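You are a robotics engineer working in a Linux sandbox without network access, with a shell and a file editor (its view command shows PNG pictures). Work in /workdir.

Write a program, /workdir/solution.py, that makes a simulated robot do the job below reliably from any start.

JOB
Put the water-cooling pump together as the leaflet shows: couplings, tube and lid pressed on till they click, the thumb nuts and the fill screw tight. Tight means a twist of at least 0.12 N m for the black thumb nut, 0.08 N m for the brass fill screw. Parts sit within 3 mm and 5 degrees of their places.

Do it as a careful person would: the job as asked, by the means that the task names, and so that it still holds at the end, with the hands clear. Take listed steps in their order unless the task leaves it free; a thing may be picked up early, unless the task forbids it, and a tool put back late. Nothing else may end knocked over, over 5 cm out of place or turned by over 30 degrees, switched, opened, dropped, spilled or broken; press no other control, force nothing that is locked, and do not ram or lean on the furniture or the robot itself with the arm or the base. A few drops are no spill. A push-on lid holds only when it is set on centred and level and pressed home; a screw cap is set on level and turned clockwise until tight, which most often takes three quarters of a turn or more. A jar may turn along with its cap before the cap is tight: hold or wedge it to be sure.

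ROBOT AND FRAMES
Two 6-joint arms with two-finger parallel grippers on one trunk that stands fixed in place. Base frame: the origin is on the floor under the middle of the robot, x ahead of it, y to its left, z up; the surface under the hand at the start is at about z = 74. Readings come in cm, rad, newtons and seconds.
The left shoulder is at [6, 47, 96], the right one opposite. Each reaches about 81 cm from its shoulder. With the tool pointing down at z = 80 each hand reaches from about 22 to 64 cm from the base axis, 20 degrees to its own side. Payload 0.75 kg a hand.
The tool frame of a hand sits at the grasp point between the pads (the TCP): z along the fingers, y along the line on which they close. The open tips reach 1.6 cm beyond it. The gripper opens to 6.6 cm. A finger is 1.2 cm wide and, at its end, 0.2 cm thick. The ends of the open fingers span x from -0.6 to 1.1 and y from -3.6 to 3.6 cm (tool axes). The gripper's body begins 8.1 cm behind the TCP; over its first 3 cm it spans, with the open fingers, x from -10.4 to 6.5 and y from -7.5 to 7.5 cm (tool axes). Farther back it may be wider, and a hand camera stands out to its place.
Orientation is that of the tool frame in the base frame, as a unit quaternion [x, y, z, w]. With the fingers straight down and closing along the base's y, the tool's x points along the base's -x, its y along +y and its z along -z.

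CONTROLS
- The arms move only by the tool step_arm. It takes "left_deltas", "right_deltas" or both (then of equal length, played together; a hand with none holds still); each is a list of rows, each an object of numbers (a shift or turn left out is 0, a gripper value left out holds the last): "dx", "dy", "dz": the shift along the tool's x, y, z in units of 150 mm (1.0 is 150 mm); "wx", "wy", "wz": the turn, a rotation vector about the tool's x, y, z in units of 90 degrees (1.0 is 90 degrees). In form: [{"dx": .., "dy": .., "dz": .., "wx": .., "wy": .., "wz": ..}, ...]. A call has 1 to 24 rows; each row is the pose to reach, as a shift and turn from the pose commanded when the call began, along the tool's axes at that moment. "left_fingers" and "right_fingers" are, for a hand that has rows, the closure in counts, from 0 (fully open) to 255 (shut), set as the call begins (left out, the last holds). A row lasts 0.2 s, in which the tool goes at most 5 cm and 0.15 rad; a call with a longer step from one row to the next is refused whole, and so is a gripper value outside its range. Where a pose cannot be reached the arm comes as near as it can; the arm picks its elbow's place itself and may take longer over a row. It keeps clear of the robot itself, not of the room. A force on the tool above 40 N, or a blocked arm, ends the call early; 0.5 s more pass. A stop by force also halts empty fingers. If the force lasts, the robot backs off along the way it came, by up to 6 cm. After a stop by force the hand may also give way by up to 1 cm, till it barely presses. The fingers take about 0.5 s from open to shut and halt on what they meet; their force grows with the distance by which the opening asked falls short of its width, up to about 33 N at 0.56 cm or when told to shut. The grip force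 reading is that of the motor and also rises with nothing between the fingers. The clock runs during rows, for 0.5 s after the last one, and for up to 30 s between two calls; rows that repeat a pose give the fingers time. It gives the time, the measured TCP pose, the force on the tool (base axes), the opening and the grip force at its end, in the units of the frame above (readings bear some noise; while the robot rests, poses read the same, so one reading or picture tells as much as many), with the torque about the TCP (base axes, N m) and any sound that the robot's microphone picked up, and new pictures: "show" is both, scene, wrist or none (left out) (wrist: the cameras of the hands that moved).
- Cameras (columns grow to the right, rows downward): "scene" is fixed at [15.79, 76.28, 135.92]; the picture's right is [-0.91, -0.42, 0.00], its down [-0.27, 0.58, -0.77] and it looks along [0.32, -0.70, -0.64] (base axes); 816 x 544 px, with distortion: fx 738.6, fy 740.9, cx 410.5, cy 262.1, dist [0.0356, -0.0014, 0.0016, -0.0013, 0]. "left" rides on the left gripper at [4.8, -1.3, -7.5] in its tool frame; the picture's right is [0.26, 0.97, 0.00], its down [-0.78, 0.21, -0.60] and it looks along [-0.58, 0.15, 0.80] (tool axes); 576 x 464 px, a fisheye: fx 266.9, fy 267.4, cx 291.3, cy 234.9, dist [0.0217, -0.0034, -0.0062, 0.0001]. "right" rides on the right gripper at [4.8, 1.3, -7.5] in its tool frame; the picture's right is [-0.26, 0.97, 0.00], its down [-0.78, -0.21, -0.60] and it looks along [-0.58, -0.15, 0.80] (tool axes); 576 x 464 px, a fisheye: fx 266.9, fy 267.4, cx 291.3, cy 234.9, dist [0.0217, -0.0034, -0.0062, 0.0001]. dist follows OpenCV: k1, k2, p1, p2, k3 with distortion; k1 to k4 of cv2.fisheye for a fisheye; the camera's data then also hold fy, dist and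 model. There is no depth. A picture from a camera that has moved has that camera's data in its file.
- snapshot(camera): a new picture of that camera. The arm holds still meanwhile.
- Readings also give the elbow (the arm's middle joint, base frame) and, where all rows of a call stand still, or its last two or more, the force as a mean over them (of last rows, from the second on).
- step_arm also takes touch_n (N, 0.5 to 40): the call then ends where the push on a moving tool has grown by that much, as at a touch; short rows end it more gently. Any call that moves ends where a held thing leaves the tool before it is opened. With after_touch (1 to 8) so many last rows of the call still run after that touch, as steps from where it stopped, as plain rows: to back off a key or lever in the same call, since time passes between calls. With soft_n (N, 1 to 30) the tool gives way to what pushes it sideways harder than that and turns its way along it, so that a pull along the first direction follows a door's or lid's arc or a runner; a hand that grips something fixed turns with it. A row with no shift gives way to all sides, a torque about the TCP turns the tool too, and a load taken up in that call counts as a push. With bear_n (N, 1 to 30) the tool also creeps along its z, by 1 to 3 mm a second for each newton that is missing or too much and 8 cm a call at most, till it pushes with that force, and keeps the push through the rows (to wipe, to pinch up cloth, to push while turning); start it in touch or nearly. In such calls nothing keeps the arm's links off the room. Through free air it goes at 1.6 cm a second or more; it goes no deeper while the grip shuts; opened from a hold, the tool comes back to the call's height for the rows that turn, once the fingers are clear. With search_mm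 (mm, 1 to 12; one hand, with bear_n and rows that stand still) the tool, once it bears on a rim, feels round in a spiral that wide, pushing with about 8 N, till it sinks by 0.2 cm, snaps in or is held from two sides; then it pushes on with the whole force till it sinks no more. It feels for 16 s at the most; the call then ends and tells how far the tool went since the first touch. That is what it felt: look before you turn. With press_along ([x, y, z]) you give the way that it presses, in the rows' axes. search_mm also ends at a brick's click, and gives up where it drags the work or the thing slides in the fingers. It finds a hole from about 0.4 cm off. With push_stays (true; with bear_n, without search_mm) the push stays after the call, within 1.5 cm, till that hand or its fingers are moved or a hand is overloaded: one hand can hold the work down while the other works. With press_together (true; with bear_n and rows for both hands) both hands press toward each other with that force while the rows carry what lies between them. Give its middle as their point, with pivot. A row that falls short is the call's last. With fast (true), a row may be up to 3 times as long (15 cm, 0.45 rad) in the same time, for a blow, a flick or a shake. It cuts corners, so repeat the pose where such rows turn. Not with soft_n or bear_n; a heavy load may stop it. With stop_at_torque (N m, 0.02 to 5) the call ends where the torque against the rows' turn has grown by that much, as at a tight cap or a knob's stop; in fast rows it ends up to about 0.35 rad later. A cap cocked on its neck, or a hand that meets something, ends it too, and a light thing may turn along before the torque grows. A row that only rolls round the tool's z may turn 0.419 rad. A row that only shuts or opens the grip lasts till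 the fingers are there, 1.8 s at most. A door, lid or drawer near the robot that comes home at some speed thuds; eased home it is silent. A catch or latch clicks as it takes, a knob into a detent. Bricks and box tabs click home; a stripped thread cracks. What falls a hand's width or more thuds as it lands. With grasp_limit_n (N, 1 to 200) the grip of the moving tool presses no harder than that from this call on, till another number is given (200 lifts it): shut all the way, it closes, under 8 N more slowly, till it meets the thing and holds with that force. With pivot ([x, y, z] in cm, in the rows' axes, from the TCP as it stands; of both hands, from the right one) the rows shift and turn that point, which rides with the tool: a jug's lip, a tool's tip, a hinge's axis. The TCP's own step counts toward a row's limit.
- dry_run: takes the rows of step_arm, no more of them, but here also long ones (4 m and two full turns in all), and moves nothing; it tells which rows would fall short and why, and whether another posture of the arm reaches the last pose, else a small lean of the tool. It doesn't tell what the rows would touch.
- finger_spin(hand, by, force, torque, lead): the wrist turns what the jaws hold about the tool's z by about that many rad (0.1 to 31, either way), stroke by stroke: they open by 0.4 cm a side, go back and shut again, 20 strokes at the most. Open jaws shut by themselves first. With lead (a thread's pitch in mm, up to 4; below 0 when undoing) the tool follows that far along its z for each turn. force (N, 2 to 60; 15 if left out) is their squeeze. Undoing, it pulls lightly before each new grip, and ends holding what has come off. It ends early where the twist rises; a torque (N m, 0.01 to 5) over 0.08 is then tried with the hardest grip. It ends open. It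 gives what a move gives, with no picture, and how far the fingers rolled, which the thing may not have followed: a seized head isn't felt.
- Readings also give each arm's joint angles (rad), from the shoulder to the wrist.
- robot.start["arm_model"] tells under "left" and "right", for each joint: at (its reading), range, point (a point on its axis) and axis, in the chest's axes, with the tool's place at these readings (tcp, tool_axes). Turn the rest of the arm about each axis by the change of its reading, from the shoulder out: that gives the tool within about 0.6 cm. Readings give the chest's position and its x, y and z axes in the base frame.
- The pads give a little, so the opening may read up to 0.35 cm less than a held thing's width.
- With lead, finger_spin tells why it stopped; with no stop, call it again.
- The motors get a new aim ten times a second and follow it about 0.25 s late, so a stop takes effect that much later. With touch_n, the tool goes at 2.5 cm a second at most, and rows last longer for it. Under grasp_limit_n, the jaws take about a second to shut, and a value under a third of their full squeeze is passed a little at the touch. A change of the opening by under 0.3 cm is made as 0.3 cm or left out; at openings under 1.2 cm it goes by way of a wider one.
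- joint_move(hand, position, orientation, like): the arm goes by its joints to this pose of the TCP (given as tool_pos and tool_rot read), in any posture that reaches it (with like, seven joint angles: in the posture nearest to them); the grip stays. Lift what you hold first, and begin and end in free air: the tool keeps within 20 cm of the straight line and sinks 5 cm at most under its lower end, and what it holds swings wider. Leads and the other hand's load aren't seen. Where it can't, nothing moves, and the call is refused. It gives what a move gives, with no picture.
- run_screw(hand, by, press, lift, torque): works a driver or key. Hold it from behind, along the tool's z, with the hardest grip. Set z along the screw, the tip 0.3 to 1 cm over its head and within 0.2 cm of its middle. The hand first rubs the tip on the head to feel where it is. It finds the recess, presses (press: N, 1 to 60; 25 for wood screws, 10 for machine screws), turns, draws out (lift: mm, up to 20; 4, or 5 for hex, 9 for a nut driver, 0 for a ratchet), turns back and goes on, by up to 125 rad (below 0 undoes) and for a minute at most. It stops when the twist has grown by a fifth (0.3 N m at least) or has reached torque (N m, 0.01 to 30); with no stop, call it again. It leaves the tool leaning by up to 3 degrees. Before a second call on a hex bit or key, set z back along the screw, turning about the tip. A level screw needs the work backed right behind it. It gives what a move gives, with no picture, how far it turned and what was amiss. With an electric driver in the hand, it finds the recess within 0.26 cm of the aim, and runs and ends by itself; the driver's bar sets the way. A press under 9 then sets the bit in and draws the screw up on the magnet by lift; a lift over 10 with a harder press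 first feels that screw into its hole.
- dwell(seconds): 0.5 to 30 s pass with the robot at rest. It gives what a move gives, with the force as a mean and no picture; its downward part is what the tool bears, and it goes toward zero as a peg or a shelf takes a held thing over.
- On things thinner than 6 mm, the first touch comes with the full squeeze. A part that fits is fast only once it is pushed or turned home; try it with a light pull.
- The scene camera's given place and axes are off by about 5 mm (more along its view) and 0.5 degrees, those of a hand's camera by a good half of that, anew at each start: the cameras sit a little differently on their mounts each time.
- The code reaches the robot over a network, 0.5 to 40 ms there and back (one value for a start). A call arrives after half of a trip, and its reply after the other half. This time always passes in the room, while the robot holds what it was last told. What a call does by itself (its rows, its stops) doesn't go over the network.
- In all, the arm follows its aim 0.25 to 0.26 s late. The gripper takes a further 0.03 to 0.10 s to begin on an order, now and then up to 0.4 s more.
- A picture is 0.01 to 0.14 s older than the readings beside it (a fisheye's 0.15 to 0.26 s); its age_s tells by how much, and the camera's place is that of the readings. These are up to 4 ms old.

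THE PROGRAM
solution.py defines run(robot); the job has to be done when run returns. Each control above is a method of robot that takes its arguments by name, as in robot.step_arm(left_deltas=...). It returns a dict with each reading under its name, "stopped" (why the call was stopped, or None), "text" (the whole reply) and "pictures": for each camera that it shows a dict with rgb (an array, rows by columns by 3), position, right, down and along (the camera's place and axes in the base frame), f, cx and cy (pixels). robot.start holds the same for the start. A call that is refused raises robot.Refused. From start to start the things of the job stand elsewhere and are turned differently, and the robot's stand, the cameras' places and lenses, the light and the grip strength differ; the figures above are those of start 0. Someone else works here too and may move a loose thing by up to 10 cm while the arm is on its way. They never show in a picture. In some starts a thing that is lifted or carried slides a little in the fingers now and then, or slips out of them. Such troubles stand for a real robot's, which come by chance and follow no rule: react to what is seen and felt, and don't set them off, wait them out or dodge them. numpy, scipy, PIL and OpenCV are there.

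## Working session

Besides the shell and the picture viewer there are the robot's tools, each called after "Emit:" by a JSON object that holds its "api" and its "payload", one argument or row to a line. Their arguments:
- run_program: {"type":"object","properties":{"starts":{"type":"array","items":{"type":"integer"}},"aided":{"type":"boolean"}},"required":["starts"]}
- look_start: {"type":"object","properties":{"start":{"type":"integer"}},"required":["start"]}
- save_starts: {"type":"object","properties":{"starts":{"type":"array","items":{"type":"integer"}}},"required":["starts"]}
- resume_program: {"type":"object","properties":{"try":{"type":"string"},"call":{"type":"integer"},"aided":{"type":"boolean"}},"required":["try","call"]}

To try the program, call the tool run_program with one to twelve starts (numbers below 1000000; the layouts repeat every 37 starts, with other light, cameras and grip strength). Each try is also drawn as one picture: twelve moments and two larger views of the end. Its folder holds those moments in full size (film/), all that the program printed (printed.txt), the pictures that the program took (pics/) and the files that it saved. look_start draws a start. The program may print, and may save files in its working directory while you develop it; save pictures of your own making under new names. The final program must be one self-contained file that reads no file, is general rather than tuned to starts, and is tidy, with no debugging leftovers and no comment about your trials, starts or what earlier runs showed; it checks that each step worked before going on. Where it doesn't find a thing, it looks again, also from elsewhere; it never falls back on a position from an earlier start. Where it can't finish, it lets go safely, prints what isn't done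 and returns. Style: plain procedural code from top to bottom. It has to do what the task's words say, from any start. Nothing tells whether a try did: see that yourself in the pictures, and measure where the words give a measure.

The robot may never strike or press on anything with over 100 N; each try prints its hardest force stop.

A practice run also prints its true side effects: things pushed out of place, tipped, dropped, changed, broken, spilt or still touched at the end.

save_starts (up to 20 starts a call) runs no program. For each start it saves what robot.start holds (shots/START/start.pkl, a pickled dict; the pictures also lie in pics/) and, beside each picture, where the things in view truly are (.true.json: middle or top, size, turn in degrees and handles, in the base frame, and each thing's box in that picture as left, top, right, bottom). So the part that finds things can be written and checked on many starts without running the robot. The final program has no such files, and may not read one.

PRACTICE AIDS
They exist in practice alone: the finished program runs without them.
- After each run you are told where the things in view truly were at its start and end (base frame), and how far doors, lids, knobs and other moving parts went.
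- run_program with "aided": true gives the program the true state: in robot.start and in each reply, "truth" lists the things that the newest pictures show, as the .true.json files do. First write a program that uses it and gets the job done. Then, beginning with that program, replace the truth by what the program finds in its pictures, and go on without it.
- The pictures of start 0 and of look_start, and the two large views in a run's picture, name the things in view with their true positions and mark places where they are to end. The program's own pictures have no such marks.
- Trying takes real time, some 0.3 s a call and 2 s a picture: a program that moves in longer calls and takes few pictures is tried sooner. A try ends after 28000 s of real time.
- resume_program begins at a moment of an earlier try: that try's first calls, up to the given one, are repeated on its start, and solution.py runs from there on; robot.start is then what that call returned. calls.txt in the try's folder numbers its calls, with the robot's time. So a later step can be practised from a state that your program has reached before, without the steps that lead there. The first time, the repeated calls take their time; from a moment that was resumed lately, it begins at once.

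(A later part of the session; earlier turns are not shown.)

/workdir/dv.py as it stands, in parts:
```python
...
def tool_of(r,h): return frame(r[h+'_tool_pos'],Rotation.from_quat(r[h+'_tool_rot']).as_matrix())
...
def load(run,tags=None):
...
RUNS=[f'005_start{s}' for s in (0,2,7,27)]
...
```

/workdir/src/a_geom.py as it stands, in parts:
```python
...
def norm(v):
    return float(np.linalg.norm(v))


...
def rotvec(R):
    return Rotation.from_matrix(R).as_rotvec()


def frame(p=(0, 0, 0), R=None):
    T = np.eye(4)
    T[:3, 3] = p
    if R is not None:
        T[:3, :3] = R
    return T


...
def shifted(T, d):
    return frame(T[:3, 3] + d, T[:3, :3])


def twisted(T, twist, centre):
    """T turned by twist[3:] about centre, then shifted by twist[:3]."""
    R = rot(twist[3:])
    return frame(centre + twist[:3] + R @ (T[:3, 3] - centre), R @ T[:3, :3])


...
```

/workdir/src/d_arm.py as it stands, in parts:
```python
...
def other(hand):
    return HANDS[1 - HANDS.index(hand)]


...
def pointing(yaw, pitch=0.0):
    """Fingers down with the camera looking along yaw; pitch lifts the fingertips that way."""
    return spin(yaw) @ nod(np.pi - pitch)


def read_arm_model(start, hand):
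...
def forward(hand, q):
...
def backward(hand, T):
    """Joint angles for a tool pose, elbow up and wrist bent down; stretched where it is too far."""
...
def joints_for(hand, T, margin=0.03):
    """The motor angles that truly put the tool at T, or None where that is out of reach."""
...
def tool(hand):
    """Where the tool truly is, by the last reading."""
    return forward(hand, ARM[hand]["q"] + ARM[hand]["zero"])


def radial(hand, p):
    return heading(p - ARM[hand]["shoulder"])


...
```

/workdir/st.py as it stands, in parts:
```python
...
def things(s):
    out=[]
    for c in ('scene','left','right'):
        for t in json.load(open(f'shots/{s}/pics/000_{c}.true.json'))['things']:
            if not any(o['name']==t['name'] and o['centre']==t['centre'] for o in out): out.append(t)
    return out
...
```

```bash
cd /workdir && cat dv.py dev.py st.py solution.py
```

```text
import glob,pickle,sys,time
for f in sorted(glob.glob('/workdir/src/[a-d]_*.py')): exec(compile(open(f).read(),f,'exec'))
np.set_printoptions(suppress=True,precision=2,linewidth=200)
def draw(pic,items,z=2,gamma=.7,crop=None):
    im=(255*(pic['rgb'][...,::-1]/255.)**gamma).astype(np.uint8)
    im=cv2.resize(im,None,fx=z,fy=z,interpolation=cv2.INTER_CUBIC)
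    allp=[]
    for k,(sh,T) in enumerate(items):
        e=edges(pic,sh,T,[it for j,it in enumerate(items) if j!=k])
        for u in e['pixels']: cv2.circle(im,tuple(((u+.5)*z-.5).round().astype(int)),1 if z>2 else 0,(255,0,255) if k==0 else (0,255,255),-1)
        allp.append(e['pixels'])
    if crop:
        c=allp[0].mean(0) if len(allp[0]) else np.array([288,200]);im=cv2.getRectSubPix(im,(int(crop*z),int(crop*z)),tuple(map(float,c*z)))
    return im
def sheet(ims,n,name='v/a.png'):
    ims=list(ims)
    while len(ims)%n: ims.append(ims[0]*0)
    cv2.imwrite(name,np.vstack([np.hstack(ims[i:i+n]) for i in range(0,len(ims),n)]))
def tool_of(r,h): return frame(r[h+'_tool_pos'],Rotation.from_quat(r[h+'_tool_rot']).as_matrix())
def mount_of(pic,tool,w):
    cov=np.diag([.25,.25,.25,.005,.005,.005])**2
    T=slide(pic,finger_edges(w),tool,20)[1]
    T,s,n,_=fit(pic,finger_edges(w),T,(tool,pic['T'][:3,3],cov),reaches=(8,4,2))
    return inv(T)@pic['T'],s
def load(run,tags=None):
    D=pickle.load(open(f'runs/{run}/log.pkl','rb'));M={};out=[]
    for h in ('left','right'):
        c=[mount_of(prepare(r['pictures'][h]),tool_of(r,h),6.6) for r in [D['start']]+[e['r'] for e in D['log'] if h in e['r'].get('pictures',{}) and e['r'].get(h+'_gripper_width',0)>6.5][:5]]
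        M[h]=max(c,key=lambda x:x[1])[0]
    for e in D['log']:
        h=e['hand']
        if h in e['r'].get('pictures',{}) and (tags is None or any(t in (e['tag'] or '') for t in tags)):
            e['shot']=e['r']['pictures'][h];e['mount']=M[h];e['start']=D['start'];e['run']=run;out.append(e)
    return out
def pic_of(e):
    pic=prepare(e['shot']);hide_fingers(pic,pic['T']@inv(e['mount']),e['r'][e['hand']+'_gripper_width']);return pic
def bundle(model,P,keys,items,iters=4,intr=False,minscore=.55):
    # items: dict(e,T,cov,[others],[centre])
    groups=sorted({(i['e']['run'],i['e']['hand']) for i in items}) if intr else []
    I={g:np.zeros(3) for g in groups};nk=len(keys);N=nk+3*len(groups)+1
    for it in range(iters):
        A=np.eye(N)*10;A[nk:-1,nk:-1]*=.002;bb=np.zeros(N);sc=[];rs=[];sh=model(P)
        for i in items:
            pic=pic_of(i['e']);g=(i['e']['run'],i['e']['hand'])
            if intr: pic['f']+=I[g][0];pic['fy']+=I[g][0];pic['cx']+=I[g][1];pic['cy']+=I[g][2]
            ot=i.get('others',())
            if 'prior' not in i:
                i['prior']=(i['T'],i['T'][:3,3],i['cov']);i['T']=slide(pic,sh,i['T'],i.get('reach',30),ot)[1]
            T,s,n,_=fit(pic,sh,i['T'],i['prior'],ot,reaches=(7,4,2) if it<2 else (3,2));i['T']=T;i['score']=s;sc.append(s)
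            if s<minscore*(.6 if it<2 else 1): continue
            eye=pic['T'][:3,3];step=3*norm(T[:3,3]-eye)/pic['f'];le=at(inv(T),eye)
            e=edges(pic,sh,T,ot);L0=outline(sh,le,step)[0];idx=np.abs(e['local'][:,None]-L0).sum(2).argmin(1)
            u,off,wt=measure(pic,e,T,4 if it<2 else 2);pts=at(T,e['local'])
            slope=np.stack([((project(pic,pts+.01*a)-u)*e['normal']).sum(1)/.01 for a in(X,Y,Z)],1)
            Jp=np.zeros((len(u),N))
            for j,k in enumerate(keys):
                L1=outline(model({**P,k:P[k]+1e-6}),le,step)[0]
                if len(L1)==len(L0): Jp[:,j]=(((L1-L0)[idx]@T[:3,:3].T)*slope).sum(1)/1e-6
            Jp[np.abs(Jp)>500]=0
            if intr:
                j=nk+3*groups.index(g);Jp[:,j]=((u-[pic['cx'],pic['cy']])*e['normal']).sum(1)/pic['f'];Jp[:,j+1:j+3]=e['normal']
            Jp[:,-1]=np.sign(e['step'][:,0])*(e['gloss']==0)*(1 if intr else 0)
            Jm=np.c_[slope,np.cross(pts-T[:3,3],slope),Jp];wt=wt/(1+(off/(2 if it<2 else .8))**2)**2;rs.append(np.sqrt((wt*off**2).sum()/wt.sum()))
            wt*=min(1,60/wt.sum())/.36
            H=(Jm.T*wt)@Jm;gg=(Jm.T*wt)@off;S=np.linalg.inv(i['cov']);H[:6,:6]+=S;gg[:6]+=S@gap(T,i['prior'][0])
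            K=H[6:,:6]@np.linalg.inv(H[:6,:6]);A+=H[6:,6:]-K@H[:6,6:];bb+=gg[6:]-K@gg[:6]
        dp=np.linalg.solve(A,bb)
        for k,v in zip(keys,dp):P[k]=round(float(P[k]+v),3)
        for j,g in enumerate(groups): I[g]+=dp[nk+3*j:nk+3*j+3]
        if it in(0,iters-2,iters-1): print(P,np.round([np.mean(sc),np.min(sc),np.mean(rs),dp[-1]],2),len(rs))
    if intr: print(I)
    return P
RUNS=[f'005_start{s}' for s in (0,2,7,27)]
def truth_pose(t): return frame(t['centre'][:2]+[74],rot(Z*t['yaw']*DEG))
import numpy as np, pickle, time, cv2
from scipy.spatial.transform import Rotation as Rot
np.set_printoptions(suppress=True,precision=2,linewidth=200)
def rv(w): return Rot.from_rotvec(w).as_matrix()
def lg(R): return Rot.from_matrix(R).as_rotvec()
def down(yaw): return Rot.from_euler('z',yaw,degrees=True).as_matrix()@np.diag([-1.,1,-1])
J=[0,1,3,4,5,6]
class Kin:
    def __init__(s,start,hand):
        m=start['arm_model'][hand]
        s.at=np.array(m['at'])[J];s.pt=np.array(m['point'])[J]+[0,0,96.];s.ax=np.array(m['axis'])[J];s.ax/=np.linalg.norm(s.ax,axis=1)[:,None]
        s.tcp=np.array(m['tcp'])+[0,0,96.];s.R=Rot.from_matrix(np.array(m['tool_axes']).T).as_matrix();s.rng=np.array(m['range'])[J]
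    def fk(s,q,jac=False):
        R=np.eye(3);t=np.zeros(3);A=[];P=[]
        for i in range(6):
            A.append(R@s.ax[i]);P.append(R@s.pt[i]+t)
            Ri=rv(s.ax[i]*(q[i]-s.at[i]));t=t+R@(s.pt[i]-Ri@s.pt[i]);R=R@Ri
        p=R@s.tcp+t
        if jac:
            A=np.array(A);P=np.array(P)
            return p,R@s.R,np.vstack([np.cross(A,p-P).T,A.T])
        return p,R@s.R
    def ik(s,p,R,q):
        q=np.array(q,float)
        for i in range(40):
            p0,R0,Jm=s.fk(q,True);e=np.r_[p-p0,lg(R@R0.T)*20];Jm[3:]*=20
            if np.linalg.norm(e)<1e-4:break
            d=np.linalg.solve(Jm.T@Jm+.3*np.eye(6),Jm.T@e);q+=d*min(1,.4/np.abs(d).max())
        return q
def rows_to(p0,R0,p1,R1,hold=0,step=3.0,n=None):
    d=R0.T@(p1-p0); w=lg(R0.T@R1)
    n=n or int(max(1,np.ceil(np.linalg.norm(d)/step),np.ceil(np.linalg.norm(w)/0.14)))
    return [dict(zip(['dx','dy','dz','wx','wy','wz'],[float(x) for x in list(d*i/n/15)+list(w*i/n/(np.pi/2))])) for i in list(range(1,n+1))+[n]*hold]
class Bot:
    def __init__(s,robot):
        s.robot=robot;s.r=robot.start;s.log=[];s.cmd={h:s.pose(h) for h in('left','right')}
    def pose(s,h): return np.array(s.r[h+'_tool_pos']),Rot.from_quat(s.r[h+'_tool_rot']).as_matrix()
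    def q(s,h): return np.array(s.r[h+'_joint angles'])[J]
    def go(s,h,p=None,R=None,f=None,hold=0,step=3.0,n=None,tag=None,v=True,**kw):
        p0,R0=s.cmd[h];p=p0 if p is None else np.array(p,float);R=R0 if R is None else R
        kw[h+'_deltas']=rows_to(p0,R0,p,R,hold,step,n)
        if f is not None: kw[h+'_fingers']=f
        s.r=s.robot.step_arm(**kw);s.cmd[h]=(p,R);s.rec(h,tag,v);return s.r
    def rec(s,h,tag=None,v=True):
        r=s.r;p,R=s.cmd[h];pm,Rm=s.pose(h)
        s.log.append(dict(r=r,cmd=dict(s.cmd),hand=h,tag=tag))
        extra=[l for l in r['text'].split('\n') if not any(l.startswith(k) for k in('t:','left_','right_','chest','left joints','right joints'))]
        if v: print(len(s.log),tag or '',h,'cmd',p,'err',pm-p,np.degrees(lg(Rm@R.T)),'F',r[h+'_wrist_force'],'M',r[h+'_moment'],'w',r[h+'_gripper_width'],r[h+'_finger_force'],r['stopped'] or '',*extra)
        if r['stopped'] or any('reach' in l for l in extra): s.cmd[h]=(pm,Rm)
    def snap(s,c):
        r=s.robot.snapshot(camera=c);s.log.append(dict(r=r,cmd=dict(s.cmd),hand=c,tag='snap'));return r
    def truth(s,name): return [t for t in s.r.get('truth',[]) if name in t['name']]
    def save(s): pickle.dump(dict(log=s.log,start=s.robot.start),open('log.pkl','wb'))
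def project(c,P):
    X=(np.asarray(P,float)-c['position'])@np.array([c['right'],c['down'],c['along']]).T
    k=c['dist']
    if c['model']=='fisheye':
        r=np.hypot(X[...,0],X[...,1])+1e-9;t=np.arctan2(r,X[...,2]);s=t*(1+k[0]*t**2+k[1]*t**4+k[2]*t**6+k[3]*t**8)/r
        x,y=X[...,0]*s,X[...,1]*s
    else:
        a,b=X[...,0]/X[...,2],X[...,1]/X[...,2];r2=a*a+b*b;g=1+k[0]*r2+k[1]*r2**2+k[4]*r2**3
        x=a*g+2*k[2]*a*b+k[3]*(r2+2*a*a);y=b*g+k[2]*(r2+2*b*b)+2*k[3]*a*b
    return np.stack([c['cx']+c['f']*x,c['cy']+c['fy']*y],-1)
SH={'left':np.array([6,47.]),'right':np.array([6,-47.])}
def radial(h,p): d=np.array(p[:2])-SH[h];return np.degrees(np.arctan2(d[1],d[0]))
def tilted(yaw,pitch=0,roll=0):
    # pitch>0: fingers point toward the heading (tool -x); body leans to the fisheye side
    return down(yaw)@rv([0,-np.radians(pitch),0])@rv([np.radians(roll),0,0])
def reach(K,p,R,q0=None):
    q=K.ik(np.array(p,float),R,K.at if q0 is None else q0);p1,R1=K.fk(q)
    return np.linalg.norm(p1-p)<.05 and (q>K.rng[:,0]+.03).all() and (q<K.rng[:,1]-.03).all() and q[2]>.25,q
def cgo(b,h,p,R,**kw):
    p0,R0=b.cmd[h];p=np.array(p,float)
    if np.linalg.norm(lg(R0.T@R))>3.0 or np.linalg.norm(p-p0)>60: b.go(h,(p+p0)/2,R0@rv(lg(R0.T@R)/2),v=False)
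    return b.go(h,p,R,**kw)
import json,pickle,numpy as np,collections,glob
def things(s):
    out=[]
    for c in ('scene','left','right'):
        for t in json.load(open(f'shots/{s}/pics/000_{c}.true.json'))['things']:
            if not any(o['name']==t['name'] and o['centre']==t['centre'] for o in out): out.append(t)
    return out
if __name__=='__main__':
  D=collections.defaultdict(list)
  for s in list(range(39))+[74]:
    d=pickle.load(open(f'shots/{s}/start.pkl','rb'))
    T=things(s)
    for t in T: D[t['name']].append(t['centre']+[t['yaw'],t['tilt']]+t['size']+t['foot_top_z'])
    b=[t for t in T if t['name']=='pump body'][0]
    print(s,len(T),b['centre'],b['yaw'],d['chest position'],np.round(d['arm_model']['left']['point'][1],0),d['left_tool_pos'],d['right_tool_pos'],np.round(d['pictures']['scene']['position']))
  np.set_printoptions(suppress=True,linewidth=200)
  for k,v in D.items():
    v=np.array(v);print(k,len(v));print('  ',v.min(0));print('  ',v.max(0))
import sys; sys.path.insert(0,'/workdir')
from dev import *
def run(robot):
    b=Bot(robot);rng=np.random.default_rng(0);T=robot.start['truth']
    body=[t for t in T if 'body' in t['name']][0];c=np.array(body['centre'])
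    park={'left':((28,42,102),down(0)),'right':((28,-42,102),down(0))}
    for h,o in(('left','right'),('right','left')):
        K=Kin(robot.start,h)
        b.go(o,*park[o],v=False)
        n=0
        while n<26:
            p=np.r_[c[:2]+rng.uniform(-16,16,2),rng.uniform(87,97)]
            if p[0]>52 or p[0]<26: continue
            R=tilted(radial(h,p)+rng.uniform(-100,100),rng.choice([0,0,rng.uniform(-30,40)]),rng.choice([0,0,rng.uniform(-20,20)]))
            if not reach(K,p,R)[0]: continue
            if np.linalg.norm(lg(b.cmd[h][1].T@R))>2: continue
            v=R.T@(c-p)-[4.8,0,-7.5];v/=np.linalg.norm(v)
            if v@[-.35,0,.94]<.87: continue
            b.go(h,p,R,hold=2,show='wrist',tag='cal',v=False);n+=1
            if 'reach' in b.r['text']: print('short',h,n)
        for t in T:
            p=np.array(t['centre']);top=t['foot_top_z'][1]
            if (np.linalg.norm(p[:2]-SH[h])>np.linalg.norm(p[:2]-SH[o])) or 'seal holder' in t['name'] or 'body' in t['name']: continue
            for dy,pitch in((0,0),(50,25)):
                R=tilted(radial(h,p)+dy,pitch);pp=np.r_[p[:2],max(top+2.5,78.5)]
                if not reach(K,pp,R)[0]: R=tilted(radial(h,p),35)
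                if not reach(K,pp,R)[0] or not reach(K,pp+[0,0,7],R)[0]: continue
                b.go(h,np.r_[b.cmd[h][0][:2],87],v=False)
                b.go(h,np.r_[pp[:2],87],R,v=False)
                b.go(h,pp,R,hold=2,show='wrist',tag=t['name'],v=False,touch_n=None) if 0 else b.go(h,pp,R,hold=2,show='wrist',tag=t['name'],v=False)
                if b.r['stopped']: print(t['name'],b.r['stopped'])
        b.go(h,np.r_[b.cmd[h][0][:2],92],v=False)
        b.go(h,(36,28 if h=='left' else -22,98),down(0),v=False)
        for f in (0,40,80,120,160,200,230,255):
            b.go(h,f=f,hold=3,show='wrist',tag='fing',v=False)
        b.go(h,f=0,v=False)
    b.save()
```

View /workdir/start0/pics/000_scene.png

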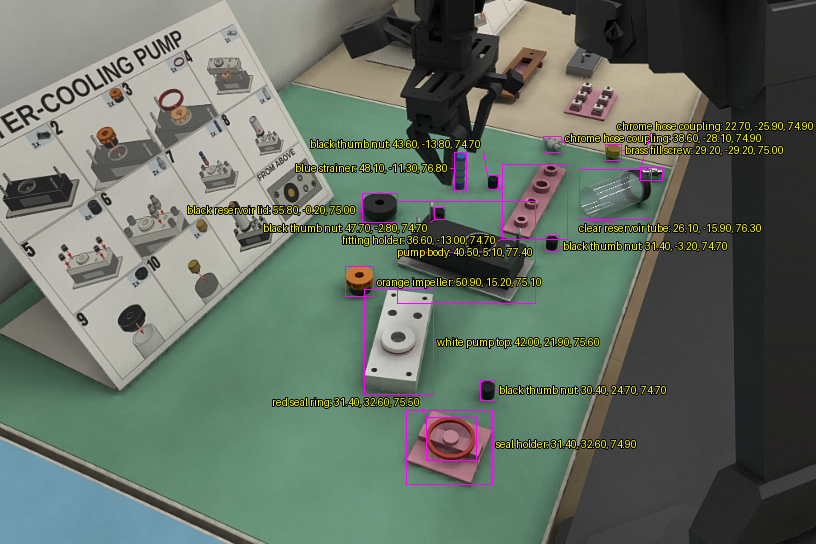

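```bash
cd /workdir && python3 -c "
from st import *
import pickle
for s in (2,7):
    print(s)
    for t in things(s): print('  ',t['name'],t['centre'],t['size'],t['yaw'],t['tilt'],t['foot_top_z'],{k:v for k,v in t.items() if k not in ('name','centre','size','yaw','tilt','foot_top_z','box')})
d=pickle.load(open('shots/2/start.pkl','rb'));print(d['text'][:3000]);print(d['arm_model']['left'])
"; ls runs runs/005_start2 runs/005_start2/film | head -50; ls v pics | head -50
```

```text
2
   pump body [39.1, 3.4, 77.4] [16.0, 8.8, 6.9] 175.0 0 [74.0, 80.9] {}
   orange impeller [22.3, 27.4, 75.1] [3.4, 3.4, 2.3] 52.0 0 [74.0, 76.3] {}
   red seal ring [31.0, 24.8, 75.5] [4.9, 4.8, 0.4] -78.0 0 [75.3, 75.7] {}
   white pump top [49.0, 24.3, 75.6] [14.0, 5.6, 3.2] -60.0 0 [74.0, 77.2] {}
   blue strainer [44.8, -19.2, 76.8] [1.6, 1.6, 5.6] -177.0 0 [74.0, 79.6] {}
   black thumb nut [24.0, -1.1, 74.7] [1.6, 1.6, 1.5] 118.0 0 [74.0, 75.5] {}
   black thumb nut [38.2, -10.5, 74.7] [1.6, 1.6, 1.5] 9.0 0 [74.0, 75.5] {}
   black thumb nut [19.7, -9.6, 74.7] [1.6, 1.6, 1.5] -157.0 0 [74.0, 75.5] {}
   black thumb nut [36.6, 17.4, 74.7] [1.6, 1.6, 1.5] -79.0 0 [74.0, 75.5] {}
   chrome hose coupling [47.1, 12.8, 74.9] [1.8, 1.8, 3.5] 130.0 90 [74.0, 75.8] {}
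   chrome hose coupling [22.4, 4.5, 74.9] [1.8, 1.8, 3.5] -120.0 90 [74.0, 75.8] {}
   clear reservoir tube [24.0, 11.9, 76.3] [4.9, 4.8, 9.0] -53.0 91 [73.9, 78.8] {}
   black reservoir lid [50.3, -13.9, 75.0] [4.9, 4.9, 2.1] -80.0 0 [74.0, 76.1] {}
   brass fill screw [37.5, -5.9, 75.0] [2.2, 2.2, 2.0] 89.0 0 [74.0, 76.0] {}
   fitting holder [31.6, -18.0, 74.7] [19.0, 4.0, 1.4] -90.0 0 [74.0, 75.4] {}
   seal holder [31.0, 24.8, 74.9] [6.8, 6.8, 1.8] -78.0 0 [74.0, 75.8] {}
7
   pump body [38.3, 10.3, 77.4] [16.0, 8.8, 6.9] 89.0 0 [74.0, 80.9] {}
   orange impeller [49.9, 17.0, 75.1] [3.4, 3.4, 2.3] -111.0 0 [74.0, 76.3] {}
   red seal ring [30.0, 24.7, 75.5] [4.9, 4.8, 0.4] -101.0 0 [75.3, 75.7] {}
   white pump top [46.2, 29.2, 75.6] [14.0, 5.6, 3.2] -127.0 0 [74.0, 77.2] {}
   blue strainer [37.2, -2.6, 76.8] [1.6, 1.6, 5.6] -43.0 0 [74.0, 79.6] {}
   black thumb nut [44.6, -4.9, 74.7] [1.6, 1.6, 1.5] -29.0 0 [74.0, 75.5] {}
   black thumb nut [24.0, -20.9, 74.7] [1.6, 1.6, 1.5] -111.0 0 [74.0, 75.5] {}
   black thumb nut [28.2, -22.2, 74.7] [1.6, 1.6, 1.5] -148.0 0 [74.0, 75.5] {}
   black thumb nut [25.1, 5.6, 74.7] [1.6, 1.6, 1.5] 46.0 0 [74.0, 75.5] {}
   chrome hose coupling [46.4, -10.1, 74.9] [1.8, 1.8, 3.5] -79.0 90 [74.0, 75.8] {}
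   chrome hose coupling [49.8, 9.0, 74.9] [1.8, 1.8, 3.5] 176.0 90 [74.0, 75.8] {}
   clear reservoir tube [25.2, -12.3, 76.3] [4.9, 4.8, 9.0] 167.0 91 [73.9, 78.8] {}
   black reservoir lid [28.3, -28.5, 75.0] [4.9, 4.9, 2.1] -119.0 0 [74.0, 76.1] {}
   brass fill screw [44.5, -17.4, 75.0] [2.2, 2.2, 2.0] -13.0 0 [74.0, 76.0] {}
   fitting holder [36.6, -18.0, 74.7] [19.0, 4.0, 1.4] -90.0 0 [74.0, 75.4] {}
   seal holder [30.0, 24.7, 74.9] [6.8, 6.8, 1.8] -101.0 0 [74.0, 75.8] {}
t: 0.0
left_tool_pos: [37.0, 19.46, 100.67]
left_tool_rot: [0.001, 1.0, 0.007, -0.008]
left_wrist_force: [-0.8, -0.7, 0.0]
left_moment: [-0.02, -0.04, 0.0]
left_gripper_width: 6.61
left_finger_force: 0.0
left_joint angles: [0.726, 0.211, 0.0, 1.477, 0.0, 1.477, 0.723]
left_elbow: [15.0, 39.01, 124.1]
right_tool_pos: [33.93, -9.45, 98.86]
right_tool_rot: [-0.003, 1.0, -0.01, -0.008]
right_wrist_force: [-1.0, -0.3, 0.4]
right_moment: [-0.04, 0.01, 0.01]
right_gripper_width: 6.61
right_finger_force: 0.1
right_joint angles: [0.932, 0.408, 0.0, 1.239, 0.002, 1.518, 0.925]
right_elbow: [16.4, -33.0, 121.19]
chest position: [-0.01, 0.01, 96.01]
chest axes: [[1.0, -0.0002, 0.0], [0.0002, 1.0, 0.0], [0.0, 0.0, 1.0]]
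{'at': [0.72641, 0.21066, 0.00017, 1.47637, 0.00017, 1.47655, 0.72309], 'range': [[-3.05433, 3.05433], [-1.81514, 1.22173], [0.0, 0.0], [0.03491, 3.10669], [-3.05433, 3.05433], [-1.8326, 2.19911], [-3.05433, 3.05433]], 'point': [[6.0, 47.0, -4.81], [6.0, 47.0, 0.0], [6.0, 47.0, 0.0], [15.04, 38.97, 28.09], [29.89, 25.77, 25.77], [37.32, 19.18, 24.62], [37.14, 19.33, 14.14]], 'axis': [[0.0, 0.0, -1.0], [0.6642, 0.7476, 0.0], [0.0, 0.0, 0.0], [0.6642, 0.7476, 0.0], [-0.7425, 0.6597, 0.1159], [0.6642, 0.7476, -0.0001], [0.0165, -0.0145, 0.9998]], 'slides': [False, False, False, False, False, False, False], 'tcp': [37.0, 19.47, 4.65], 'tool_axes': [[-0.9999, 0.0023, 0.0158], [0.0026, 0.9999, 0.0145], [-0.0157, 0.0145, -0.9998]]}
runs:
003_start0
004_start0
005_start0
005_start2
005_start27
005_start7

runs/005_start2:
calls.txt
film
film.png
log.pkl
pics
printed.txt
solution.py

runs/005_start2/film:
00_0s.png
01_16s.png
02_43s.png
03_62s.png
04_80s.png
05_98s.png
06_124s.png
07_146s.png
08_172s.png
09_207s.png
10_257s.png
11_297s.png
pics:

v:
a.png
b.png
lay.png
m0.png
m1.png
```

```bash
cd /workdir && cat > an14.py <<'E'
from st import *
SH={'L':np.array([6,47.]),'R':np.array([6,-47.])}
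for s in range(37):
    T=things(s);b=[t for t in T if t['name']=='pump body'][0];c=np.array(b['centre'][:2]);a=np.radians(b['yaw']);R=np.array([[np.cos(a),-np.sin(a)],[np.sin(a),np.cos(a)]])
    o=f"{s:2d} {c} {b['yaw']:5.0f} "
    for h in 'LR':
        d=lambda p:np.linalg.norm(c+R@p-SH[h])
        rel=(b['yaw']-np.degrees(np.arctan2(*(c-SH[h])[::-1]))+90)%180-90
        o+=f"| {h} c {d([0,0]):.0f} near {min(d([4.5,0]),d([-4.5,0])):.0f} far {max(d([x,y]) for x in(6.1,-6.1) for y in (1.9,-1.9)):.0f} rel {rel:4.0f} "
    far=sorted([(min(np.linalg.norm(np.array(t['centre'][:2])-SH[h]) for h in 'LR'),t['name'].split()[-1]) for t in T if 'holder' not in t['name'] and 'body' not in t['name']])[::-1]
    print(o,' '.join(f'{n}{d:.0f}' for d,n in far if d>58))
E
python3 an14.py
```

```text
 0 [40.5  5.1]    -3 | L c 54 near 51 far 60 rel   48 | R c 62 near 60 far 67 rel  -59  lid68 nut61
 1 [48.4 28.3]  -179 | L c 46 near 42 far 53 rel   25 | R c 86 near 84 far 91 rel  -60  tube74 strainer66 lid64 top58
 2 [39.1  3.4]   175 | L c 55 near 52 far 60 rel   48 | R c 60 near 58 far 65 rel  -62  
 3 [36.8 -5. ]   146 | L c 60 near 56 far 67 rel   25 | R c 52 near 52 far 55 rel  -88  coupling64 top60 nut58
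 4 [45.1 -6.3]    11 | L c 66 near 64 far 71 rel   65 | R c 56 near 53 far 63 rel  -35  screw68 tube61
 5 [51.5  9.5]   178 | L c 59 near 55 far 65 rel   37 | R c 73 near 70 far 78 rel  -53  coupling71 nut65
 6 [52.7 17.5]   -94 | L c 55 near 53 far 60 rel  -62 | R c 80 near 76 far 86 rel   32  
 7 [38.3 10.3]    89 | L c 49 near 46 far 55 rel  -42 | R c 66 near 62 far 72 rel   28  
 8 [47.   1.3]  -179 | L c 61 near 59 far 67 rel   49 | R c 63 near 60 far 69 rel  -49  coupling59
 9 [38.9 12. ]   -87 | L c 48 near 45 far 54 rel  -40 | R c 68 near 64 far 74 rel   32  nut64 lid60 nut60
10 [47.5  9.1]   -92 | L c 56 near 53 far 62 rel  -50 | R c 70 near 66 far 76 rel   34  screw65 tube64
11 [45.9  5.4]   179 | L c 58 near 55 far 63 rel   45 | R c 66 near 63 far 71 rel  -54  strainer68 coupling59 tube59
12 [46.6  9.5]   -90 | L c 55 near 52 far 61 rel  -47 | R c 70 near 66 far 76 rel   36  nut67 nut61 nut60
13 [48.3 13.3]    73 | L c 54 near 53 far 58 rel  -68 | R c 74 near 69 far 80 rel   18  nut72 screw70 impeller65 coupling64 nut59
14 [48.8 -2.6]  -178 | L c 66 near 63 far 71 rel   51 | R c 62 near 59 far 67 rel  -44  
15 [49.3 -2.4]    53 | L c 66 near 65 far 69 rel  -78 | R c 62 near 58 far 68 rel    7  nut61 tube61 top59
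16 [50.4 -0.5]    25 | L c 65 near 64 far 69 rel   72 | R c 64 near 60 far 71 rel  -21  
17 [29.6 -8.6]     0 | L c 60 near 59 far 65 rel   67 | R c 45 near 43 far 50 rel  -58  tube62 coupling61 lid59
18 [ 42.7 -19.7]   -94 | L c 76 near 72 far 82 rel  -33 | R c 46 near 43 far 51 rel   49  tube61
19 [38.9 -2.8]  -115 | L c 60 near 57 far 65 rel  -58 | R c 55 near 51 far 61 rel   12  lid65 top64 strainer62 tube61 impeller59
20 [43.9 14.7]   -70 | L c 50 near 46 far 56 rel  -30 | R c 72 near 70 far 78 rel   52  lid66 nut61
21 [43.5 32.8]    43 | L c 40 near 38 far 45 rel   64 | R c 88 near 84 far 95 rel  -22  tube59
22 [46.2  0.9]   162 | L c 61 near 57 far 67 rel   31 | R c 63 near 61 far 67 rel  -68  
23 [50.2 -7. ]    -4 | L c 70 near 67 far 75 rel   47 | R c 60 near 57 far 65 rel  -46  strainer59
24 [41.5 14.1]   -98 | L c 48 near 46 far 54 rel  -55 | R c 71 near 67 far 77 rel   22  impeller65 nut60 coupling59
25 [51.6  4.5]    30 | L c 62 near 61 far 66 rel   73 | R c 69 near 65 far 75 rel  -18  coupling72 nut60 tube60
26 [46.4 -2.3]   -91 | L c 64 near 60 far 70 rel  -40 | R c 60 near 57 far 66 rel   41  lid60
27 [43.3 -3.3]   -96 | L c 63 near 59 far 68 rel  -43 | R c 57 near 54 far 64 rel   34  
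28 [54.8 12.7]  -151 | L c 60 near 58 far 64 rel   64 | R c 77 near 73 far 83 rel  -22  nut72 coupling64 tube63
29 [46.8 21.1]   101 | L c 48 near 45 far 54 rel  -47 | R c 79 near 76 far 85 rel   42  impeller62 screw62
30 [37.8 -6.6]   -91 | L c 62 near 59 far 69 rel  -32 | R c 51 near 48 far 57 rel   37  strainer64 impeller64 nut63
31 [54.5  0.1]   -27 | L c 67 near 63 far 74 rel   17 | R c 68 near 66 far 72 rel  -71  screw59
32 [46.4  4.6]   -89 | L c 59 near 55 far 64 rel  -43 | R c 66 near 62 far 72 rel   39  coupling68 nut65 nut65
33 [50.3  1.1]   -88 | L c 64 near 61 far 70 rel  -42 | R c 65 near 62 far 71 rel   45  strainer63 nut63 top61 nut59
34 [45.3  8. ]  -179 | L c 55 near 52 far 61 rel   46 | R c 68 near 65 far 73 rel  -53  nut69 strainer67 screw61
35 [45.1 10.5]  -158 | L c 53 near 52 far 58 rel   65 | R c 70 near 66 far 76 rel  -34  tube69 nut64 coupling63
36 [53.8 26.5]   104 | L c 52 near 49 far 57 rel  -53 | R c 88 near 85 far 93 rel   47  
```

View /workdir/v/lay.png

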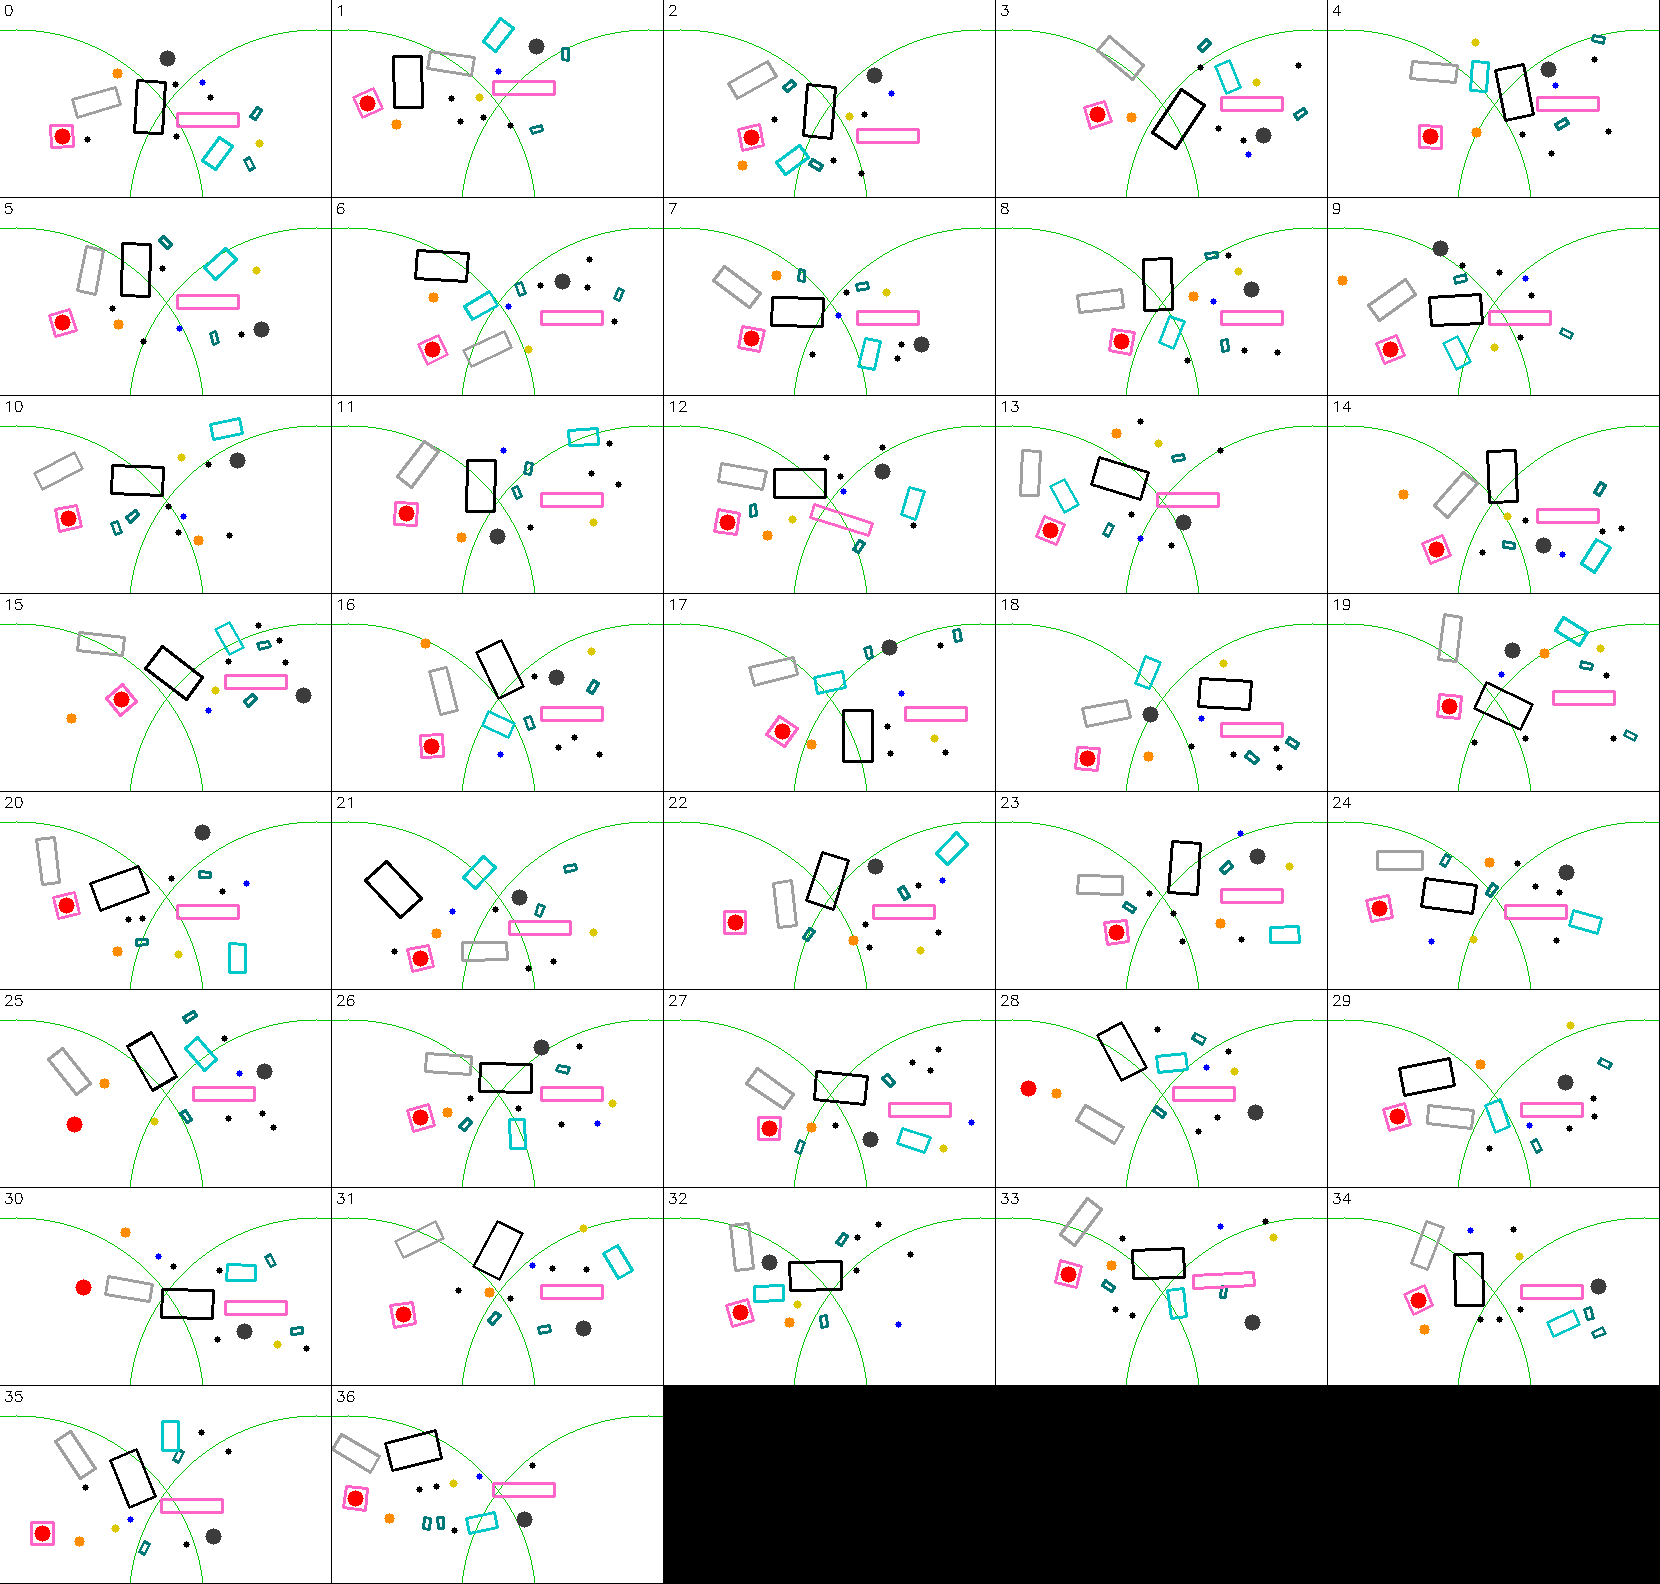

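```bash
cd /workdir && cat > an15.py <<'E'
from dv import *
for r in RUNS:
    D=pickle.load(open(f'runs/{r}/log.pkl','rb'))
    seen={}
    for i,e in enumerate([{'r':D['start']}]+D['log']):
        for t in e['r'].get('truth',[]):
            L=seen.setdefault(t['name'],[])
            if not any(norm(np.array(t['centre'])-c)<.3 for c,_ in L): L.append((np.array(t['centre']),i))
    print(r,{k:v for k,v in seen.items() if len(v)>(4 if 'nut' in k else 2 if 'coupl' in k else 1)})
    for h in HANDS: read_arm_model(D['start'],h)
    d=[]
    for e in D['log']:
        h=e['hand'];T=tool_of(e['r'],h);d.append(backward(h,T)-np.array(e['r'][h+'_joint angles'])[JOINTS]*ARM[h]['signs'])
    print(np.mean(d,0)*1e3,np.std(d,0)*1e3)
E
OPENBLAS_NUM_THREADS=1 python3 an15.py; head -c 1500 runs/005_start2/calls.txt; echo; tail -3 runs/005_start2/calls.txt | cut -c1-300
```

```text
005_start0 {'key switch': [(array([ 34.7, -41.9,  75.5]), 1), (array([ 34.7, -45.5,  75.5]), 1), (array([ 38.5, -41.9,  75.5]), 115)]}
[-0.31  0.62 -0.65  0.34 -0.37 -0.66] [0.89 1.12 1.97 1.55 1.67 1.63]
005_start2 {'key switch': [(array([ 29.7, -46.9,  75.5]), 1), (array([ 33.5, -46.9,  75.5]), 4)]}
[-0.12  0.29  0.16  0.37 -0.92 -0.44] [0.82 1.03 1.66 1.39 1.42 1.65]
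005_start7 {'key switch': [(array([ 34.7, -46.9,  75.5]), 1), (array([ 34.7, -50.5,  75.5]), 1), (array([ 38.5, -46.9,  75.5]), 146)]}
[-0.39  0.04  1.47  0.64 -1.84 -0.71] [0.76 2.54 4.6  1.56 2.66 2.  ]
005_start27 {'key switch': [(array([ 34.7, -56.9,  75.5]), 1), (array([ 34.7, -60.5,  75.5]), 94), (array([ 38.5, -56.9,  75.5]), 95)]}
[-0.42 -0.03 -0.43  0.25 -0.04 -0.38] [0.86 1.75 3.13 1.6  2.02 2.04]
1 3.0 s step_arm
2 5.1 s step_arm
3 7.3 s step_arm
4 10.6 s step_arm
5 13.0 s step_arm
6 16.1 s step_arm
7 17.5 s step_arm
8 19.8 s step_arm
9 21.8 s step_arm
10 23.5 s step_arm
11 25.3 s step_arm
12 28.0 s step_arm
13 31.4 s step_arm
14 34.4 s step_arm
15 37.1 s step_arm
16 39.3 s step_arm
17 42.9 s step_arm
18 46.8 s step_arm
19 48.8 s step_arm
20 51.1 s step_arm
21 53.6 s step_arm
22 55.2 s step_arm
23 57.1 s step_arm
24 59.7 s step_arm
25 61.8 s step_arm
26 63.8 s step_arm
27 65.1 s step_arm
28 66.3 s step_arm
29 69.0 s step_arm
30 70.2 s step_arm
31 71.1 s step_arm
32 73.2 s step_arm
33 74.4 s step_arm
34 75.5 s step_arm
35 77.2 s step_arm
36 78.8 s step_arm
37 79.9 s step_arm
38 81.9 s step_arm
39 83.4 s step_arm
40 84.5 s step_arm
41 86.5 s step_arm
42 88.0 s step_arm
43 89.2 s step_arm
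44 91.1 s step_arm
45 92.6 s step_arm
46 93.8 s step_arm
47 96.1 s step_arm
48 97.7 s step_arm
49 98.8 s step_arm
50 100.7 s step_arm
51 102.3 s step_arm
52 103.4 s step_arm
53 105.6 s step_arm
54 107.1 s step_arm
55 108.2 s step_arm
56 110.2 s step_arm
57 111.7 s step_arm
58 112.9 s step_arm
59 115.6 s step_arm
60 116.5 s step_arm
61 117.5 s step_arm
62 119.5 s step_arm
63 120.7 s step_arm
64 121.6 s step_arm
65 123.5 s step_arm
66 124.9 s step_arm
67 125.8 s step_arm
68 127.8 s step_arm
69 129.2 s step_arm
70 130.5 s step_arm
71 132.5 s step_arm
72 133.8 s step_arm
73 135.3 s step_arm
74 136.7 s step_arm
75 138.2 s step_arm
76 139.6 s step_arm
77 141.1 s step_arm
78 142.5 s step_arm
7
158 294.6 s step_arm
159 296.0 s step_arm
160 297.1 s step_arm
```

```bash
cd /workdir && cat > src/e_move.py <<'E'

# ---------------------------------------------------------------- moving the arms

STATE = {}


def read(reply):
    for hand in HANDS:
        if hand + "_tool_pos" in reply:
            arm = ARM[hand]
            turn = Rotation.from_quat(reply[hand + "_tool_rot"]).as_matrix()
            arm["q"] = backward(hand, frame(reply[hand + "_tool_pos"], turn))
            arm["width"] = reply[hand + "_gripper_width"]
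            arm["force"] = np.array(reply[hand + "_wrist_force"])


def call(control, **args):
    reply = getattr(STATE["robot"], control)(**args)
    read(reply)
    return reply


def row(base, T):
    d = inv(base) @ T
    values = np.r_[d[:3, 3] / 15, rotvec(d[:3, :3]) / (90 * DEG)]
    return dict(zip(("dx", "dy", "dz", "wx", "wy", "wz"), map(float, values)))


def play(hand, aims, **options):
    """Sends a list of motor aims as rows. Returns the last reply."""
    arm, last, poses = ARM[hand], forward(hand, ARM[hand]["aim"]), []
    for aim in aims:
        T = forward(hand, aim)
        step = gap(last, T)
        parts = int(max(norm(step[:3]) / 4.5, norm(step[3:]) / 0.14)) + 1
        poses += [twisted(last, step * (k + 1) / parts, last[:3, 3]) for k in range(parts)]
        last = T
    show = options.pop("show", "none")
    for first in range(0, len(poses), 24):
        base, chunk = forward(hand, arm["aim"]), poses[first:first + 24]
        reply = call("step_arm", **{hand + "_deltas": [row(base, T) for T in chunk]},
                     show=show if first + 24 >= len(poses) else "none", **options)
        arm["aim"] = backward(hand, chunk[-1])
        if reply["stopped"] or "reach" in reply["text"]:
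            arm["aim"] = arm["q"].copy()
            break
    return reply


def move(hand, T, pace=3.0, rest=0, **options):
    """Takes the tool straight to T, aiming each joint beyond its goal by what friction holds back."""
    arm = ARM[hand]
    q0, q1 = arm["q"] + arm["zero"], backward(hand, T)
    p0, p1 = tool(hand)[:3, 3], T[:3, 3]
    length = max(norm(p1 - p0) / pace, np.abs(q1 - q0).max() / (0.04 * pace), 0.2)
    times = np.linspace(0, 1, int(np.ceil(length * 1.3 + 0.8)) + 1)[1:]
    aim, settled, side, aims = arm["aim"].copy(), arm["q"].copy(), np.full(6, -1), []
    for s in np.sin(times * np.pi / 2) * 0.6 + (times * (2 - times)) * 0.4:
        turn = forward(hand, q0 + s * (q1 - q0))[:3, :3]
        q = backward(hand, frame(p0 + s * (p1 - p0), turn)) - arm["zero"]
        moves = np.abs(q - settled) > SLACK
        side = np.where(moves, q < settled, side)
        settled = np.where(moves, q, settled)
        aim = np.where(side >= 0, q - arm["lag"][side, range(6)], aim)
        aims.append(aim)
    before = arm["q"].copy()
    reply = play(hand, aims + aims[-1:] * rest, **options)
    arm["side"] = side
    return reply
E
cat >> src/b_models.py <<'E'
SLACK = np.array([0.5, 0.8, 1.2, 1.2, 1.2, 4.0]) / 1000
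E
sed -i 's/src\/\[a-d\]_/src\/[a-y]_/' dv.py
cat > solution.py <<'E'
import sys; sys.path.insert(0,'/workdir')
from dv import *
def run(robot):
    STATE['robot']=robot
    for h in HANDS: read_arm_model(robot.start,h)
    read(robot.start)
    for h in HANDS: ARM[h]['aim']=ARM[h]['q'].copy()
    rng=np.random.default_rng(1);L=[]
    def rec(h,T,tag):
        a=ARM[h];L.append(dict(h=h,tag=tag,q=a['q'].copy(),aim=a['aim'].copy(),goal=backward(h,T),side=a['side'],err=gap(T,tool(h)),F=a['force']))
    for h in HANDS:
        s=1 if h=='left' else -1
        move(other(h),frame((30,-45*s,100),pointing(0)))
        for k in range(14):
            while 1:
                p=np.array([rng.uniform(25,48),s*rng.uniform(0,20),88]);T=frame(p,pointing(radial(h,p)+rng.uniform(-1.5,1.5)))
                if joints_for(h,T) is not None and joints_for(h,shifted(T,5*Z)) is not None: break
            move(h,shifted(T,5*Z));rec(h,shifted(T,5*Z),'far')
            move(h,shifted(T,2*Z),1.0,rest=k%2*2);rec(h,shifted(T,2*Z),'down1')
            for j in range(2):
                move(h,shifted(T,2*Z),1.0,rest=k%2*2);rec(h,shifted(T,2*Z),'corr%d'%j)
            call('dwell',seconds=3);rec(h,shifted(T,2*Z),'dwell')
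            for j in range(3):
                move(h,shifted(T,(1.5-j*.5)*Z),.5,rest=k%2*2);rec(h,shifted(T,(1.5-j*.5)*Z),'step%d'%j)
    pickle.dump(L,open('log.pkl','wb'))
E
```

```text
(no output)
```

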